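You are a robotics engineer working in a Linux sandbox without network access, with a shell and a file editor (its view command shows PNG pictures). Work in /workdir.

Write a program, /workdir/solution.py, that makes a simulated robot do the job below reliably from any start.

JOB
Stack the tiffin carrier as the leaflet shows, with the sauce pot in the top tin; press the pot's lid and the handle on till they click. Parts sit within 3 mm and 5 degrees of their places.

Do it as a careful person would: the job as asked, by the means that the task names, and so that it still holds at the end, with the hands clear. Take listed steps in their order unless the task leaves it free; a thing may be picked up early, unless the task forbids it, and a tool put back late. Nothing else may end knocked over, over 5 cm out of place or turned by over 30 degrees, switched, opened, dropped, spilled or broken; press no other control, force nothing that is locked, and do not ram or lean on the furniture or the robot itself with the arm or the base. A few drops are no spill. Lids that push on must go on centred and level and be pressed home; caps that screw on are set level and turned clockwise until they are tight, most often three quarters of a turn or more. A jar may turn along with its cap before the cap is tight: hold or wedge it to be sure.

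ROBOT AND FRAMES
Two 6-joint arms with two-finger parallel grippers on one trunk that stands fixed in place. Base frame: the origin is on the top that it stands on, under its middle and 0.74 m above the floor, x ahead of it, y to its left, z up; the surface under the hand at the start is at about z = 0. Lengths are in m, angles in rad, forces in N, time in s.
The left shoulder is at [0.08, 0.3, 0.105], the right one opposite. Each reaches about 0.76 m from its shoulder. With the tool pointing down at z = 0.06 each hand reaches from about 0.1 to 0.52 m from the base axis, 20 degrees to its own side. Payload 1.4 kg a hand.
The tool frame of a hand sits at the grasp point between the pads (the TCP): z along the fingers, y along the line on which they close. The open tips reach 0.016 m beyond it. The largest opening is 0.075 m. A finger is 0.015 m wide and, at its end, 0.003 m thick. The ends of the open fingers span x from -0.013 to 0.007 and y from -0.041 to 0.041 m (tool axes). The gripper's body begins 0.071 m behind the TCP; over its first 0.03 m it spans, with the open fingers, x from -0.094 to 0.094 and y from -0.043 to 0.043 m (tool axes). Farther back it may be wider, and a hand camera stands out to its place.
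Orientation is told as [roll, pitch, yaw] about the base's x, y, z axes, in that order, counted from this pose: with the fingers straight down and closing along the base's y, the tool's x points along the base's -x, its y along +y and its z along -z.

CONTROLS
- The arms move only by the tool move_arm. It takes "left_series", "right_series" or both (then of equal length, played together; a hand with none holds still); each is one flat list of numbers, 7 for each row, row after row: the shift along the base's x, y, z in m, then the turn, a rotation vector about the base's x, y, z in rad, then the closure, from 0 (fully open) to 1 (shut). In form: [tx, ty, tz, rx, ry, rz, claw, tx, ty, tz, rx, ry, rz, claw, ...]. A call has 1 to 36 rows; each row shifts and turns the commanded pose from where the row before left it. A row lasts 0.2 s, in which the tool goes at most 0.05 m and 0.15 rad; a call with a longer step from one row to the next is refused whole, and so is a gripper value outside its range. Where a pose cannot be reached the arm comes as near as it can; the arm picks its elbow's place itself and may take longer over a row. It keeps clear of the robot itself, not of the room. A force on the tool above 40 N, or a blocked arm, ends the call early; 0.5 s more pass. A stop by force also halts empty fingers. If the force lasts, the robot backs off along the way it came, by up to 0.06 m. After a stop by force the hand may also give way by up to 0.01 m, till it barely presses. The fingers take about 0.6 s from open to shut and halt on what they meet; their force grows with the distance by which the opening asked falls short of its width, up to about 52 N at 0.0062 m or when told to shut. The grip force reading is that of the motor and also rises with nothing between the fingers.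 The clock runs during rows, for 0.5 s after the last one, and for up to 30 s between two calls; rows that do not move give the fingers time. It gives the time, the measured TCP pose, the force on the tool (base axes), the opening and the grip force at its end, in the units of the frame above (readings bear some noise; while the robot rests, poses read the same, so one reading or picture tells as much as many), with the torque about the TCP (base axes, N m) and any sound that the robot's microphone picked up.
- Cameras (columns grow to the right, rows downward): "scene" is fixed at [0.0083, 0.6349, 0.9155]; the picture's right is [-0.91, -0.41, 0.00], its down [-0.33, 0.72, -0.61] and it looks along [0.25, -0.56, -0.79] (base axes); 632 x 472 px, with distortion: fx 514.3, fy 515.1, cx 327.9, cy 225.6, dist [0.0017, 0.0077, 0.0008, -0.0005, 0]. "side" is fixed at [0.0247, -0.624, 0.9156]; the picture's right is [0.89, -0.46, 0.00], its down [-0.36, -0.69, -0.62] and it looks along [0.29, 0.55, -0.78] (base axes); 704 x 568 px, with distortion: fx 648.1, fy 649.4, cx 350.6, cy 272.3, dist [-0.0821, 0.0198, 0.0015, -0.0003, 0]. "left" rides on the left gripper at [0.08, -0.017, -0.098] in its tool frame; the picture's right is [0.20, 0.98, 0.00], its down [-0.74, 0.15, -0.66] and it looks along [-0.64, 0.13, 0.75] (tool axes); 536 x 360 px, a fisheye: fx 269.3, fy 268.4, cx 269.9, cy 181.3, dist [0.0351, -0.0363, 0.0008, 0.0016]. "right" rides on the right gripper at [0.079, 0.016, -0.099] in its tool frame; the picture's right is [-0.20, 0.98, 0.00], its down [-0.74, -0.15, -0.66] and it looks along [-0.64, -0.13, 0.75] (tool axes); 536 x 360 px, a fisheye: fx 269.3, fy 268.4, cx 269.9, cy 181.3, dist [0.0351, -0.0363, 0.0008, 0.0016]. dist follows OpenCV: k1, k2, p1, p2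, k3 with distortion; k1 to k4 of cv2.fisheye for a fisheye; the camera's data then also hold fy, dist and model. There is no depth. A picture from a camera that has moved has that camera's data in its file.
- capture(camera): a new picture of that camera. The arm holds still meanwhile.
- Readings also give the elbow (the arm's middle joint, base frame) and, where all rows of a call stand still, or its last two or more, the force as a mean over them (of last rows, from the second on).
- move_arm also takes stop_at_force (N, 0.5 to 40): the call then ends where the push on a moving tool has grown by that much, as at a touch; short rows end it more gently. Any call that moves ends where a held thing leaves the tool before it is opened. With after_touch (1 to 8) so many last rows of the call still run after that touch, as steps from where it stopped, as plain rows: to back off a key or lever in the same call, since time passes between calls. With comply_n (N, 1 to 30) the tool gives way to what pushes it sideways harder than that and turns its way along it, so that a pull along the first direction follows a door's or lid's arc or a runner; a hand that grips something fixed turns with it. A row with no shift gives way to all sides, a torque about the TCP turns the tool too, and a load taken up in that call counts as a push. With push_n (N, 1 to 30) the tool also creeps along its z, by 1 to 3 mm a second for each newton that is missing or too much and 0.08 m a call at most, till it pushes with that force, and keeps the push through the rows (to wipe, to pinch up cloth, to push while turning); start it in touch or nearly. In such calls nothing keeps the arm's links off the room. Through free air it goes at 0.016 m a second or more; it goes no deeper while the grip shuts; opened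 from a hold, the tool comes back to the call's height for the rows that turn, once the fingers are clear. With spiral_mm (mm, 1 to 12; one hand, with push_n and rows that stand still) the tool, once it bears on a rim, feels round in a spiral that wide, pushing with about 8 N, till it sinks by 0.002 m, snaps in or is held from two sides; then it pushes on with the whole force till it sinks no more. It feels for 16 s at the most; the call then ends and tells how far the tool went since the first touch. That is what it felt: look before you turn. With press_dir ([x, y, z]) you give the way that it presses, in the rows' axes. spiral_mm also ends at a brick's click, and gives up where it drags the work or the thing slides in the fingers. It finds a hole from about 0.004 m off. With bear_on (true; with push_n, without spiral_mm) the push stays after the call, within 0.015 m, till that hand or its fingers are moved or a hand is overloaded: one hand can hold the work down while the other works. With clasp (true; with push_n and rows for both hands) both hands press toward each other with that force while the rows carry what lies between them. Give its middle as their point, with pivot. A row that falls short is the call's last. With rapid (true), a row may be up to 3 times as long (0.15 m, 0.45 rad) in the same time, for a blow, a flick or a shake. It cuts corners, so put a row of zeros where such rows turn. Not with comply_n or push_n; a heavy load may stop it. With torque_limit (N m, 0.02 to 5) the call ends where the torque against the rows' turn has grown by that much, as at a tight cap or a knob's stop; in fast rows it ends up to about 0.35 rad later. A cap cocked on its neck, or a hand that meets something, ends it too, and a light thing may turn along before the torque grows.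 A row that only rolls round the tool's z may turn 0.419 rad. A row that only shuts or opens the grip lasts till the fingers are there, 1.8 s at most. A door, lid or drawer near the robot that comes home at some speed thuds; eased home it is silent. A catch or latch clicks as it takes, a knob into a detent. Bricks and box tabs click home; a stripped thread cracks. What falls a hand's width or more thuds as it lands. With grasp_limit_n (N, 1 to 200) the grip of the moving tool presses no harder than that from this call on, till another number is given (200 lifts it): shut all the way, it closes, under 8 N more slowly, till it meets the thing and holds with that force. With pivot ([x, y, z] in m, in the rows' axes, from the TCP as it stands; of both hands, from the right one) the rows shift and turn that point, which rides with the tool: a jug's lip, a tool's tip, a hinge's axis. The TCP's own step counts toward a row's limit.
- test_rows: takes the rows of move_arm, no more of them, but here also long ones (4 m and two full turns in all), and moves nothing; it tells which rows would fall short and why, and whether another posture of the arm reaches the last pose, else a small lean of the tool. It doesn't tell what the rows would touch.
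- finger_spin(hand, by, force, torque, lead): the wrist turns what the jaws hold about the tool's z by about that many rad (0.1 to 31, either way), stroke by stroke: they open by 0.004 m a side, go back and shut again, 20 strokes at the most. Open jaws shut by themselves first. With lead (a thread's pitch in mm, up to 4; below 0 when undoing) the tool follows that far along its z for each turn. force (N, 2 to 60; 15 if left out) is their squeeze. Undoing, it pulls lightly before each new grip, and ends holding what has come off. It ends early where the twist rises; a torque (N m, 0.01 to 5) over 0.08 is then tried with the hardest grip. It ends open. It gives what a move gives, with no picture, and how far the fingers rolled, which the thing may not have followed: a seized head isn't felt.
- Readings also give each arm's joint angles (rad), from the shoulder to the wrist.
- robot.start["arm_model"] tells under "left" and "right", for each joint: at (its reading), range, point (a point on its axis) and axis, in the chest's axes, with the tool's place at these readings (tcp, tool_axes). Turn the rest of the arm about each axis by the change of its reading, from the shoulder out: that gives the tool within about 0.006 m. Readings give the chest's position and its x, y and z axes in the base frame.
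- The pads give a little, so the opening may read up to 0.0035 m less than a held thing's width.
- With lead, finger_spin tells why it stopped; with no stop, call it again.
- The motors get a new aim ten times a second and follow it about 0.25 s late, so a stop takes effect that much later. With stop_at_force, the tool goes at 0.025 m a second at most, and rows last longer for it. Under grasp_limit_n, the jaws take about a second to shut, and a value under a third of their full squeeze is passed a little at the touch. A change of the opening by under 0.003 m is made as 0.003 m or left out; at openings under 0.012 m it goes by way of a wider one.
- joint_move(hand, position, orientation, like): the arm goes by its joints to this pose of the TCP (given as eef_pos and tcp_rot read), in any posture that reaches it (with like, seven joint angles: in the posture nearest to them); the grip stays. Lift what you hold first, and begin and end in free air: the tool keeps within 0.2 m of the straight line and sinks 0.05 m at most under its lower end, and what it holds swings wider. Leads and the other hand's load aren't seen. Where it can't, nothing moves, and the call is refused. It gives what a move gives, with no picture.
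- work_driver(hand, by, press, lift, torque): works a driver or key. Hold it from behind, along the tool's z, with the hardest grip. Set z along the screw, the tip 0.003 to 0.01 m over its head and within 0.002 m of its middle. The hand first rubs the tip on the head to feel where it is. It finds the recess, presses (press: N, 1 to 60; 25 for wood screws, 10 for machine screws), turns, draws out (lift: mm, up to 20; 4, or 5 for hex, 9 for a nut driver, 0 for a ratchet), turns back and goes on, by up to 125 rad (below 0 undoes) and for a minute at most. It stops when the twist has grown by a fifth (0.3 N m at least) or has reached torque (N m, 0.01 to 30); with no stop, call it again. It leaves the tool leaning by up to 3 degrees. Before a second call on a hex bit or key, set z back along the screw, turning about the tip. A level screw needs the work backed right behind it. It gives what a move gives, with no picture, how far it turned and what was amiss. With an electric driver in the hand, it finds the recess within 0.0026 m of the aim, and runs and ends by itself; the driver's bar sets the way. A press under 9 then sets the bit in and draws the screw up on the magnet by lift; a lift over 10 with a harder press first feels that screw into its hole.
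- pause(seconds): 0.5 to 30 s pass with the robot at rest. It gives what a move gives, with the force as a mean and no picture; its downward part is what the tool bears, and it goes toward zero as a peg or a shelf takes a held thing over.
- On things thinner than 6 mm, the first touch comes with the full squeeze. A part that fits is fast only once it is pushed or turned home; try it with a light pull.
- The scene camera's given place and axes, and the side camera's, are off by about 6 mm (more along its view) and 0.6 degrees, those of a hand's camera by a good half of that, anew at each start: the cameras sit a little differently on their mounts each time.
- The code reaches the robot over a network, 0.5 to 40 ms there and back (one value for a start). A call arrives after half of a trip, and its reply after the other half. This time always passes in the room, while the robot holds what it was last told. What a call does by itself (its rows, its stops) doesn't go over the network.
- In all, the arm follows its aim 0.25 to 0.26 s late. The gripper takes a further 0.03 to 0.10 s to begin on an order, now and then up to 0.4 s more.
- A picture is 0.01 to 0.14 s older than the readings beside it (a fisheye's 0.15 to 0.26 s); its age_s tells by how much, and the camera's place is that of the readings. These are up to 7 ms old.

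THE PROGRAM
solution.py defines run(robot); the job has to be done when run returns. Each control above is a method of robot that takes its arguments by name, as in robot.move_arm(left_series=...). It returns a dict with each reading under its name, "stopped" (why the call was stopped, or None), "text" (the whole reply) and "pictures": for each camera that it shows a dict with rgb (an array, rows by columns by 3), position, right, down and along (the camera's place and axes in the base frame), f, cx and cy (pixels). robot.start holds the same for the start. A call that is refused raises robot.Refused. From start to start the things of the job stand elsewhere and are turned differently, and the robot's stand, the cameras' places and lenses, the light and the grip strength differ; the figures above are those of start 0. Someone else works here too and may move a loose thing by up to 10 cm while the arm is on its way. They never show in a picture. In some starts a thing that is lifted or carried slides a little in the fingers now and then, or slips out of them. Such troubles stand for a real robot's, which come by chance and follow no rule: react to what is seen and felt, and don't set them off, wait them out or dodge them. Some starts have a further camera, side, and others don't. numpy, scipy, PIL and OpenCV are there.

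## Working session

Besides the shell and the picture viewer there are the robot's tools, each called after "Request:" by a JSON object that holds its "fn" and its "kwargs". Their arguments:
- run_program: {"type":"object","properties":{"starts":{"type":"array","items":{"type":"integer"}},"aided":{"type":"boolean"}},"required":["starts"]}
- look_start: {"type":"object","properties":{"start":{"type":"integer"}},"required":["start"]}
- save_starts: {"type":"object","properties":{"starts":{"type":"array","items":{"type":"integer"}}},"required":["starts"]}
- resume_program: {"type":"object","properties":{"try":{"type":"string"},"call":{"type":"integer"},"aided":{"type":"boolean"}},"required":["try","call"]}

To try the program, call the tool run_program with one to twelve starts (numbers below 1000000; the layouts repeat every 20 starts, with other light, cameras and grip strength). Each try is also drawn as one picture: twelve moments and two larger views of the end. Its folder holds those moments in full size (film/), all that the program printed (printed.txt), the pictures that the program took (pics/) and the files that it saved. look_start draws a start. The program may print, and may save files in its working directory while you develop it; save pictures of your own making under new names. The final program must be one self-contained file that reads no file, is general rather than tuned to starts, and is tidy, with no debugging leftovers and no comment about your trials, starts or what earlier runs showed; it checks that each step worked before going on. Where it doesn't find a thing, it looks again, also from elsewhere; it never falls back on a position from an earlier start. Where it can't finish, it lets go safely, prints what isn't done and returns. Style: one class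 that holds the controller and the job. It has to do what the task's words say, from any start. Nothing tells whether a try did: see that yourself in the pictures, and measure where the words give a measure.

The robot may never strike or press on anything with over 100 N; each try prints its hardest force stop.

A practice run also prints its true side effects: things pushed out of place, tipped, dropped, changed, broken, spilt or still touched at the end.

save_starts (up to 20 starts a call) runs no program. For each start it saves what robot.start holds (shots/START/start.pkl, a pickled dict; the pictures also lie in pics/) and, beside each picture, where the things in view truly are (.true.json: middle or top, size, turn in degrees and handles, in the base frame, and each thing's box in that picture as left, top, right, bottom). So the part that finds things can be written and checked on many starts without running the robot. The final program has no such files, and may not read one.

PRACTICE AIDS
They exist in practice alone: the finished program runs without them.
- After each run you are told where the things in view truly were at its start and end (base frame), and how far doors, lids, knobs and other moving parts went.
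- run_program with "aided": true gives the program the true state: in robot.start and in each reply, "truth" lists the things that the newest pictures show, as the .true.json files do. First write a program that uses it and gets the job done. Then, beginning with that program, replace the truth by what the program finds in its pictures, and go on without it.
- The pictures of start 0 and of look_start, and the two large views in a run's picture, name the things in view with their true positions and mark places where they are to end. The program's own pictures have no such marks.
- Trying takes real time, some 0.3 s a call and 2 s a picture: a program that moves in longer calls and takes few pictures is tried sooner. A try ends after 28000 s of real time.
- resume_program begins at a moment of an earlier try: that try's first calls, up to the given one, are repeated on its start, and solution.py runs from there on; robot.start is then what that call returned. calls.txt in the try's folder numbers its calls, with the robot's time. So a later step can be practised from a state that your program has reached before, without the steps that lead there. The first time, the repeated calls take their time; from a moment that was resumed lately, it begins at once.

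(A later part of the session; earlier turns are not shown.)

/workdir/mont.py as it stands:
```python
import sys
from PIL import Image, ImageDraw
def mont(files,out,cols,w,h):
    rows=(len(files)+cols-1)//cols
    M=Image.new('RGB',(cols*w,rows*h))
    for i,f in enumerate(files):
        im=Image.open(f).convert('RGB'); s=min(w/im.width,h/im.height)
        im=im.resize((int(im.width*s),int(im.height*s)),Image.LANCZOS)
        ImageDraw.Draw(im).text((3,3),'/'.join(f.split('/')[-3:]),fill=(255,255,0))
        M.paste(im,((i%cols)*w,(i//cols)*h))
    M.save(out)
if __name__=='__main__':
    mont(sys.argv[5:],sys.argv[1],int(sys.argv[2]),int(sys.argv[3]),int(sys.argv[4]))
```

View /workdir/v/p4010.png

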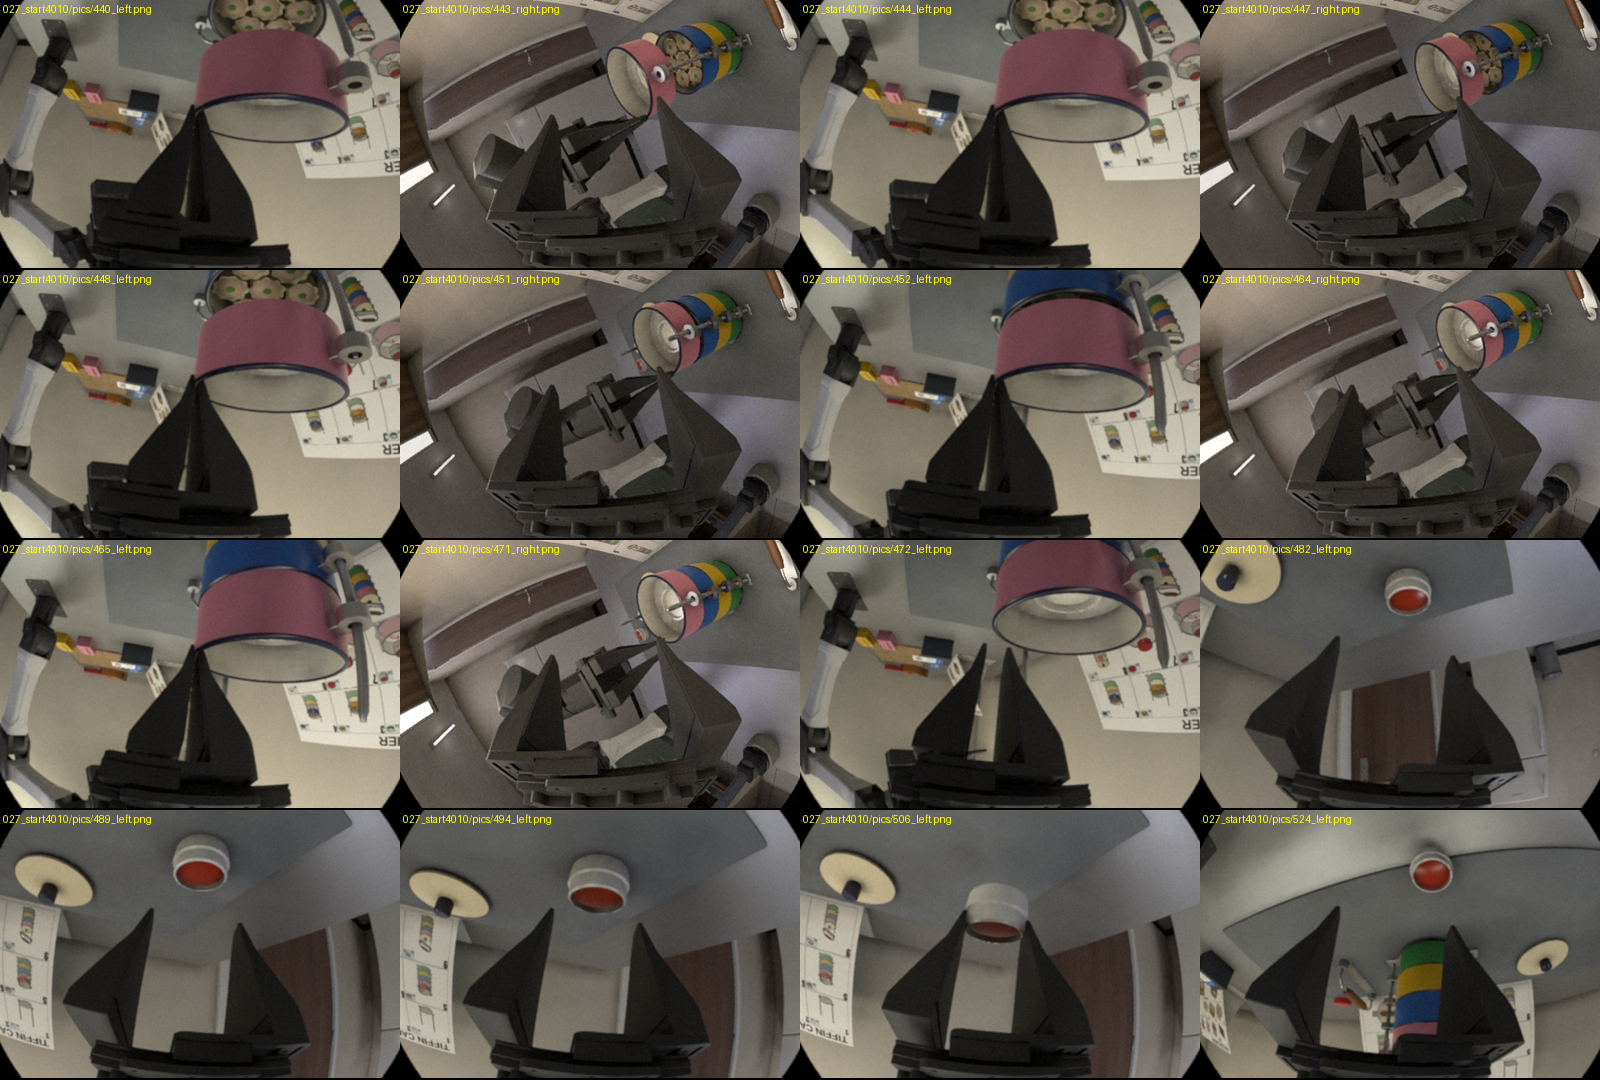

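View /workdir/v/p4001.png

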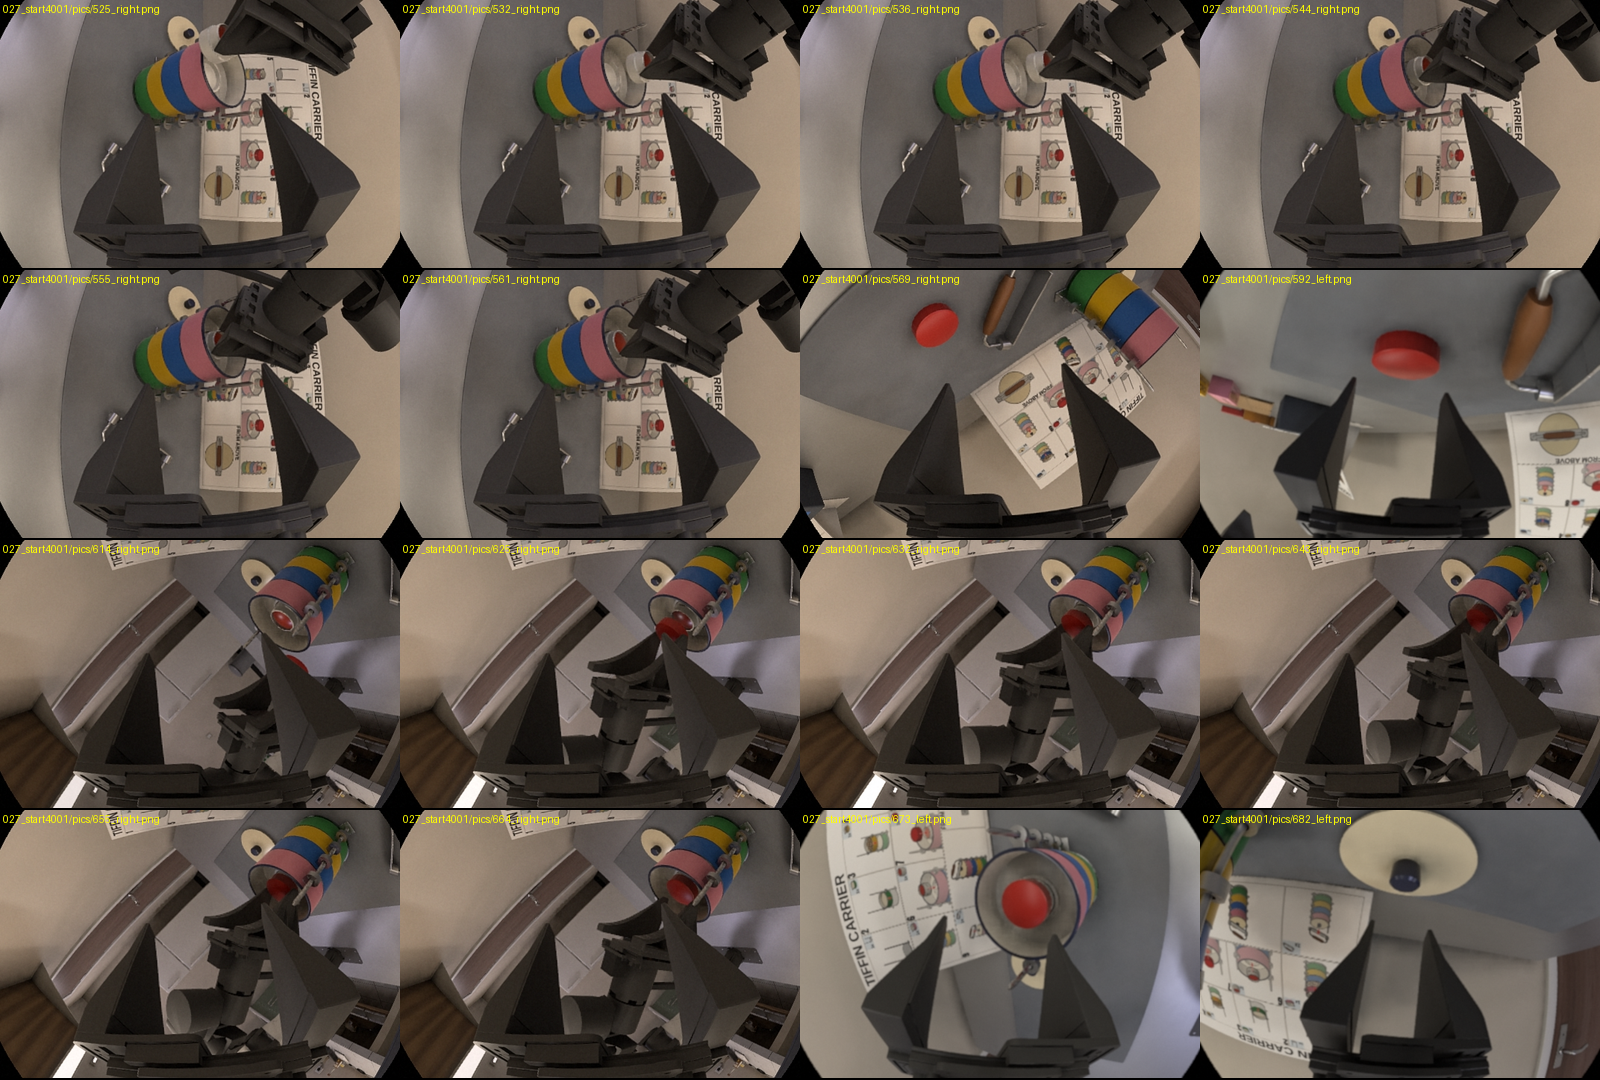

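```bash
cd /workdir && python - <<'E'
import glob,json,re
from mont import mont
fs=sorted(glob.glob('runs/027_start4010/pics/*.png'))
sel=[f for f in fs if 500<=int(f.split('/')[-1].split('_')[0])<=740]
print(len(sel),[f.split('/')[-1] for f in sel])
mont(sel[:24],'v/p4010.png',6,320,215)
E
sed -n 440,650p runs/027_start4010/calls.txt | awk '{printf "%s:%s:%s ", $1,$2,substr($4,1,4)}'; ls runs/027_start4010/pics | grep -c png
```

```text
30 ['506_left.png', '524_left.png', '529_left.png', '532_left.png', '541_left.png', '544_right.png', '559_left.png', '563_left.png', '566_left.png', '575_right.png', '582_right.png', '594_right.png', '602_left.png', '605_left.png', '612_left.png', '625_left.png', '653_left.png', '680_left.png', '685_left.png', '690_left.png', '697_left.png', '706_right.png', '713_right.png', '714_left.png', '719_right.png', '720_left.png', '729_right.png', '730_left.png', '739_right.png', '740_left.png']
440:729.0:move 441:730.0:paus 442:730.1:capt 443:732.7:move 444:733.8:paus 445:734.8:paus 446:734.9:capt 447:736.0:move 448:737.0:paus 449:739.3:move 450:740.4:paus 451:741.3:move 452:742.4:paus 453:743.4:paus 454:745.3:move 455:746.4:paus 456:750.1:move 457:751.2:paus 458:751.2:capt 459:757.4:move 460:758.5:paus 461:759.5:paus 462:768.2:move 463:772.2:move 464:773.2:paus 465:774.3:paus 466:775.3:paus 467:780.1:move 468:781.1:paus 469:782.1:paus 470:783.7:move 471:784.7:paus 472:787.7:move 473:788.7:paus 474:789.7:paus 475:789.8:capt 476:792.8:move 477:793.9:paus 478:797.6:move 479:798.7:paus 480:798.7:capt 481:801.7:move 482:802.7:paus 483:802.7:capt 484:804.7:move 485:805.7:paus 486:808.1:move 487:809.1:paus 488:811.1:move 489:814.8:move 490:815.9:paus 491:815.9:capt 492:821.5:move 493:822.5:paus 494:822.5:capt 495:827.0:move 496:828.0:paus 497:833.9:move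 498:834.9:paus 499:835.9:paus 500:840.5:move 501:841.5:paus 502:842.6:paus 503:843.6:paus 504:845.1:move 505:846.2:paus 506:849.1:move 507:850.2:paus 508:851.2:paus 509:851.3:capt 510:858.0:move 511:859.0:paus 512:859.0:capt 513:866.1:move 514:867.1:paus 515:867.1:capt 516:872.2:move 517:873.3:paus 518:874.6:move 519:875.6:paus 520:876.7:paus 521:884.6:move 522:886.6:move 523:887.6:paus 524:887.7:capt 525:890.8:move 526:891.8:paus 527:892.9:paus 528:893.8:move 529:894.9:paus 530:895.9:paus 531:895.9:capt 532:898.2:move 533:899.2:paus 534:901.4:move 535:902.4:paus 536:903.4:move 537:904.4:paus 538:906.6:move 539:907.6:paus 540:911.0:move 541:912.0:paus 542:912.0:capt 543:920.9:move 544:921.9:paus 545:923.0:paus 546:930.4:move 547:931.4:paus 548:935.1:move 549:936.2:paus 550:936.2:capt 551:943.8:move 552:944.9:paus 553:944.9:capt 554:949.5:move 555:950.5:paus 556:958.3:move 557:966.1:move 558:967.1:paus 559:967.1:capt 560:969.1:move 561:970.1:paus 562:971.1:paus 563:972.9:move 564:973.9:paus 565:975.7:move 566:976.7:paus 567:977.5:move 568:978.5:paus 569:979.5:paus 570:980.5:move 571:981.5:paus 572:981.5:capt 573:982.7:move 574:983.7:paus 575:985.5:move 576:986.5:paus 577:988.3:move 578:989.3:paus 579:990.3:paus 580:992.1:move 581:993.1:paus 582:994.9:move 583:995.9:paus 584:996.9:paus 585:997.9:move 586:998.9:paus 587:1001.3:move 588:1002.3:paus 589:1004.1:move 590:1005.2:move 591:1006.2:paus 592:1007.3:paus 593:1009.0:move 594:1010.1:paus 595:1012.2:move 596:1013.2:paus 597:1015.0:move 598:1016.0:paus 599:1016.1:capt 600:1027.5:move 601:1032.4:move 602:1033.5:paus 603:1034.5:paus 604:1037.8:move 605:1038.9:paus 606:1039.8:move 607:1040.9:paus 608:1041.8:move 609:1042.8:paus 610:1043.8:move 611:1044.8:paus 612:1045.8:move 613:1046.8:paus 614:1047.8:paus 615:1049.0:move 616:1050.0:paus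 617:1052.4:move 618:1053.4:paus 619:1054.4:move 620:1055.4:paus 621:1056.8:move 622:1057.8:paus 623:1061.5:move 624:1062.6:paus 625:1062.6:capt 626:1065.3:move 627:1066.4:paus 628:1070.5:move 629:1071.6:paus 630:1071.6:capt 631:1074.5:move 632:1075.6:paus 633:1076.5:move 634:1077.5:paus 635:1077.6:capt 636:1080.1:move 637:1081.1:paus 638:1083.1:move 639:1084.1:paus 640:1087.9:move 641:1088.9:paus 642:1088.9:capt 643:1090.9:move 644:1092.0:paus 645:1093.0:paus 646:1098.4:move 647:1099.5:paus 648:1100.5:paus 649:1101.5:paus 650:1102.6:paus 186
```

View /workdir/v/p4010.png

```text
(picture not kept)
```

```bash
cd /workdir && cat src/g_job.py
```

```text
    # ------------------------------------------------------------ taking and letting go

    def grips(self, hand, name):
        """Whether the opening reads as it does with this part between the fingers."""
        width = STEPS[name]['width'] * MM
        return max(width - 7 * MM, 1.2 * MM) < self.gap(hand) < width + 6 * MM

    def loosen(self, name, cov):
        """From now on a part is believed to ride with nothing."""
        T = self.part(name)
        self.holder.pop(name, None)
        if name in self.done:
            self.done.remove(name)
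        self.believe(name, T, cov)

    def check_hold(self, hand):
        """Makes sure that a hand still holds its part."""
        name = self.held(hand)
        if name and not self.grips(hand, name):
            self.loosen(name, spread(25, 5, 6, 25))
            T = self.value[name]
            self.value[name] = shift([*T[:2, 3], BOARD]) @ spin('z', yaw_of(T))
            raise Trouble(f'the {name} part slipped out of the fingers')

    def see_in_hand(self, hand):
        """Measures how the part sits between the fingers; tells whether it was seen."""
        name = self.held(hand)
        view, fits = self.look(hand, [name])
        return bool(fits[name] or self.track(view, name, spread(8, 8, 14, 14)))

    def take(self, name):
        """Picks a part up, looking at it on the way."""
        ease, _, hand, grasp = self.choose_grasp(name, self.part(name))
        if ease < -0.2:
            raise Trouble(f'no hand gets at the {name} part')
        planned, step = self.part(name), STEPS[name]
        self.park(OTHER[hand])
        self.set_fingers(hand, (step['width'] + TAKING_ROOM) * MM)
        self.travel(hand, self.joints_to(hand, self.backed_off(name, planned @ grasp, 0.045)))
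        for by, within in ((0.045, 4 * MM), (0.022, 1.5 * MM)):
            self.creep(hand, self.backed_off(name, self.part(name) @ grasp, by), within)
            fit = self.look(hand, [name])[1][name]
            if not fit or np.linalg.norm((self.part(name) - planned)[:3, 3]) > 0.03:
                raise Trouble(f'the {name} part is not where it was')
        self.creep(hand, self.backed_off(name, self.part(name) @ grasp, 0.022), 1.5 * MM)
        self.creep(hand, self.part(name) @ grasp, 1.2 * MM, 5)
        if np.linalg.norm((self.part(name) @ grasp - self.tool(hand))[:3, 3]) < 6.5 * MM:
            self.set_fingers(hand, 0, grasp_limit_n=step['squeeze'])
        if not self.grips(hand, name):
            self.withdraw(hand, name)
            raise Trouble(f'the fingers missed the {name} part')
        self.believe(name, inv(self.tool(hand)) @ self.part(name), spread(2, 2, 3, 3))
        self.holder[name] = hand
        if self.at_stack(name):
            self.see_in_hand(hand)
            return
        taken = self.tool(hand)
        self.glide(hand, shift(UP * 0.055) @ taken)
        self.check_hold(hand)
        if not self.see_in_hand(hand):
            self.put_down(hand, taken)
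            raise Trouble(f'the {name} part is not seen in the hand')

    def withdraw(self, hand, name):
        """Opens the fingers a little and draws them off a part."""
        self.set_fingers(hand, (STEPS[name]['width'] + LEAVING_ROOM) * MM)
        self.creep(hand, self.backed_off(name, self.tool(hand), 0.024), 4 * MM)

    def release(self, hand):
        name = self.held(hand)
        self.loosen(name, spread(2, 2, 3, 3))
        self.withdraw(hand, name)

    def put_down(self, hand, tool):
        """Lowers the held part onto what is under it, at about this pose of the tool, and lets go."""
        self.creep(hand, shift(UP * 0.008) @ tool, 2 * MM, 4)
        self.touch_down(hand, 9)
        self.release(hand)

    def set_down(self, hand):
        """Lays the held part on a free spot of the board, turned so that it is easy to take again.
        A pot that cannot be held upright there is set on its edge, as nearly upright as can be."""
        name, draw, count = self.held(hand), self.random, 4000
        skin, grasp = SHAPES[name]['skin'], inv(self.value[name])
        rests = np.array([rest @ turn for rest, _ in self.resting_poses(name) for turn in spin('z', [0, np.pi])])
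        if name == 'pot':
            rests = pose(np.arange(-120, 121, 5)[:, None] * DEG * np.append([0, 0, 0], grasp[:3, 1]))
        rests = shift(-placed(rests, skin)[..., 2].min(-1)[:, None] * UP) @ rests
        spots = self.part('frame')[:3, 3] + draw.uniform([-0.12, -0.35, 0], [0.06, 0.35, 0], (count, 3))
        poses = shift(spots) @ spin('z', draw.uniform(0, 2 * np.pi, count)) @ draw.choice(rests, count)
        room = np.min([self.part_distance(other, placed(poses, skin)).min(-1)
                       for other in self.known() if other != name], 0)
        poses = poses[room > (0.06 if name == 'pot' else 0.025)]
        tools = poses @ grasp
        tools = np.array([shift(UP * 0.055) @ tools, self.backed_off(name, tools, 0.024), tools])
        poses = poses[self.ease(hand, name, tools, LEAVING_ROOM) > 0.15]
        if not len(poses):
            raise Trouble(f'there is no spot to set the {name} part down')
        if name == 'pot':
            poses = poses[tilt_of(poses) < tilt_of(poses).min() + 7 * DEG]
        effort = travel_of(self.joints_to(hand, poses @ grasp) - self.posture[hand])
        poses = poses[effort <= np.quantile(effort, 0.5 if name == 'pot' else 1)]
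        tool = max(poses[:10], key=lambda T: self.choose_grasp(name, T)[1]) @ grasp
        self.park(OTHER[hand])
        self.travel(hand, self.joints_to(hand, shift(UP * 0.055) @ tool))
        self.put_down(hand, tool)

    # ------------------------------------------------------------ stacking

    def next_part(self):
        return next((name for name in STEPS if name not in self.done), None)

    def at_stack(self, name):
        """Whether a part is in or right over its place."""
        if name not in self.value or 'frame' not in self.value:
            return False
        return np.linalg.norm((self.part(name) - self.part('frame'))[:2, 3]) < 0.035

    def seated(self, name):
        """Whether a part is seen in its place, and was heard to click if it has to."""
        across, upward, tilt = self.off_place(name)
        return (across < (4.5 if 'guides' in SHAPES[name] else 3) * MM and abs(upward) < 3 * MM and tilt < 4.5 * DEG
                and ('click' not in STEPS[name] or name in self.clicked))

    def off_place(self, name, height=0.0):
        """How far a part is from a height over its place: across, upward, and in tilt."""
        T, points = self.part(name), SHAPES[name].get('guides', np.zeros((1, 3)))
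        misses = placed(T, points) - placed(shift(UP * height) @ self.place_of(name), points)
        return np.linalg.norm(misses[..., :2], axis=-1).max(-1).min(), misses[0, :, 2].mean(), tilt_of(T)

    def post_observer(self, hand, name, turn):
        """Sets the free hand's camera where it sees a part go in; gives the cameras to use."""
        observer, way = OTHER[hand], self.way_in(name, self.place_of(name)[turn])
        q = self.joints_to(hand, way @ inv(self.value[name]))

        def sight():
            ray = self.camera(observer)[:3, 3] - way[1, :3, 3] - 0.02 * UP
            merit = 1.5 * min(unit(ray)[2], 0.4) - 1.5 * np.linalg.norm(ray)
            with self.imagine({hand: q[1]}):
                merit += self.share_seen(observer, name) + 0.6 * self.share_seen(observer, STEPS[name]['on'])
            with self.imagine({hand: q[-1]}):
                return merit + 0.5 * self.share_seen(observer, name)

        try:
            self.go_and_see(observer, way[2, :3, 3] + 0.02 * UP, sight, (0.19, 0.32), (22 if name in TINS else 14, 65),
                            list(self.loaded_balls(hand, q[[0, 1, 3, 5]])))
        except Trouble:
            self.park(observer)
            return [hand]
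        return [observer, hand]

    def watch(self, name, cameras, closely=False):
        """Measures a part and the stack with these cameras; closely, the stack has to be in sight."""
        stack = list(dict.fromkeys(['frame', *self.done[:len(TINS)][-2:], *self.done[-1:]]))
        fits = [self.look(camera, [name] + stack)[1] for camera in cameras]
        sightings = [fit[other] for fit in fits for other in stack]
        if not any(sightings) and (closely or False in sightings):
            raise Trouble('the stack is not where it was')
        out_of_sight = name in self.holder and all(fit[name] is None for fit in fits)
        if not any(fit[name] for fit in fits) and not out_of_sight:
            raise Trouble(f'the {name} part is not seen at the stack')

    def hold_over(self, name, turn, height, within):
        """Brings the held part to a height over its place; False if something is in the way."""
        target = shift(UP * height) @ self.place_of(name)[turn]
        return self.creep(self.holder[name], target @ inv(self.value[name]), within)

    def room_to_place(self, name, turn):
        """How far the arm keeps from its stops on the way in, as the part now sits in the fingers."""
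        tools = self.way_in(name, self.place_of(name)[turn])[1:] @ inv(self.value[name])
        return joint_room(self.joints_to(self.holder[name], tools)).min()

    def line_up(self, name, turn, height, cameras, within):
        """Corrects the held part at a height over its place till the cameras see it there."""
        for attempt in range(8):
            if self.room_to_place(name, turn) < 0.015:
                raise Trouble(f'the {name} part has turned in the fingers')
            if not self.hold_over(name, turn, height, 0.7 * within):
                raise Trouble(f'the {name} part meets something over the stack')
            self.watch(name, cameras, closely=True)
            across, upward, tilt = self.off_place(name, height)
            if across < within * (1 + 0.1 * attempt) and abs(upward) < 3 * MM and tilt < 1.5 * DEG:
                return
        raise Trouble(f'the {name} part does not line up')

    def lower(self, name, turn, cameras):
        """Lets a lined-up part down into its place, stage by stage."""
        step = STEPS[name]
        heights = [step['entry'] - 14, *range(step['entry'] - 45, 20, -45), 10] if name in TINS else []
        for height in heights:
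            free = self.hold_over(name, turn, height * MM, 2.5 * MM)
            self.doubt('frame', spread(0.5, 0, 0, 0.3))
            self.watch(name, cameras)
            across, upward, tilt = self.off_place(name, height * MM)
            if across > 5 * MM or tilt > 4 * DEG or (upward > 4 * MM and not free):
                raise Trouble(f'the {name} tin sticks on the rods')
        rest = step.get('click', 0) * MM
        self.hold_over(name, turn, rest + MM, 1.5 * MM)
        self.touch_down(self.holder[name], 3)
        self.doubt('frame', spread(0.5, 0, 0, 0.3))
        self.watch(name, cameras)
        across, upward, tilt = self.off_place(name, rest)
        if max(across, upward) > (6.5 if name in TINS else 3.5) * MM or tilt > 4 * DEG:
            raise Trouble(f'the {name} part does not go down into its place')

    def lift_off(self, hand, name):
        """Draws the held part up from its place and out from over the stack."""
        places = self.place_of(name)
        turn = np.linalg.norm(gap_between(self.part(name), places), axis=1).argmin()
        for height in np.arange(self.off_place(name)[1] + 0.03, STEPS[name]['hover'] * MM, 0.03):
            self.hold_over(name, turn, height, 3 * MM)
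        for T in self.way_in(name, places[turn])[1::-1]:
            self.creep(hand, T @ inv(self.value[name]), 2.5 * MM)

    def put(self, hand, name):
        """Carries the held part to the stack and sets it into its place."""
        step = STEPS[name]
        ease = self.ease_of_placing(hand, name, inv(self.value[name])[None])[:, 0]
        turn = ease.argmax()
        if ease[turn] < -0.15 or self.room_to_place(name, turn) < 0.035:
            return self.set_down(hand)
        if self.setbacks:
            self.tie_to_frame(OTHER[hand])
        cameras = self.post_observer(hand, name, turn)
        gate = self.way_in(name, self.place_of(name)[turn])[0] @ inv(self.value[name])
        self.travel(hand, self.joints_to(hand, gate))
        self.watch(name, cameras)
        self.creep(hand, self.way_in(name, self.place_of(name)[turn])[0] @ inv(self.value[name]), 2.5 * MM)
        if step['entry'] < step['hover']:
            self.line_up(name, turn, step['hover'] * MM, cameras, 2.5 * MM)
        self.line_up(name, turn, step['entry'] * MM, cameras, 1.2 * MM)
        self.lower(name, turn, cameras)
        if 'click' in step:
            self.press(hand, name)
            self.doubt('frame', spread(2, 0, 0, 1))
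            self.doubt(name, spread(2, 3, 3, 3))
            self.watch(name, cameras)
        self.release(hand)
        self.watch(name, cameras)

    def count_in(self, name):
        """From now on a part that sits in its place rides with the frame."""
        T, places = self.part(name), self.place_of(name)
        place = places[np.linalg.norm(gap_between(T, places), axis=1).argmin()]
        between = moved(place, gap_between(place, T) * [0.5, 0.5, 0.3, 0, 0, 0])
        self.believe(name, inv(self.part('frame')) @ between, spread(0.8, 0.8, 0.7, 0.7))
        self.done.append(name)

    def try_to_stack(self, name):
        """Goes on with a part from wherever it is now."""
        if 'frame' not in self.value:
            self.find('frame')
        fresh = name not in self.holder
        if fresh:
            self.find(name)
            if self.at_stack(name) and self.seated(name):
                return self.count_in(name)
            if toppled(name, self.part(name)):
                self.find(name)
                self.take(name)
                return self.set_down(self.holder[name])
            self.take(name)
        hand = self.holder[name]
        self.check_hold(hand)
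        if self.at_stack(name):
            self.lift_off(hand, name)
        if not fresh and (not self.see_in_hand(hand) or self.setbacks % 3 == 0):
            return self.set_down(hand)
        self.put(hand, name)
        if self.at_stack(name) and self.seated(name):
            self.count_in(name)

    def stack(self, name):
        """Sets one part into its place, beginning again after any trouble."""
        for self.setbacks in range(10):
            try:
                self.try_to_stack(name)
            except self.mishaps as trouble:
                print(f'Setback: {trouble}.')
            if name in self.done:
                return
        raise Trouble(f'the {name} part could not be set in its place')

    def stand_clear(self, hand):
        """Sets down whatever a hand still holds and draws its arm back."""
        for _ in range(3):
            with contextlib.suppress(*self.mishaps):
                name = self.held(hand)
                if name and self.at_stack(name):
                    self.lift_off(hand, name)
                if name:
                    self.set_down(hand)
                return self.park(hand)
        print(f'The {hand} arm could not be drawn back.')

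    def work(self):
        """Does the job, leaves the hands clear and tells what is not done."""
        try:
            self.survey()
            for name in STEPS:
                self.stack(name)
        except self.mishaps as trouble:
            print(f'Stopped, because {trouble}.')
        for hand in sorted(SIDE, key=lambda hand: -self.tool(hand)[0, 3]):
            self.stand_clear(hand)
        missing = [name for name in STEPS if name not in self.done]
        print('Not in place: ' + ', '.join(missing) + '.' if missing else 'The tiffin carrier is stacked and closed.')


def run(robot):
    TiffinJob(robot).work()
```

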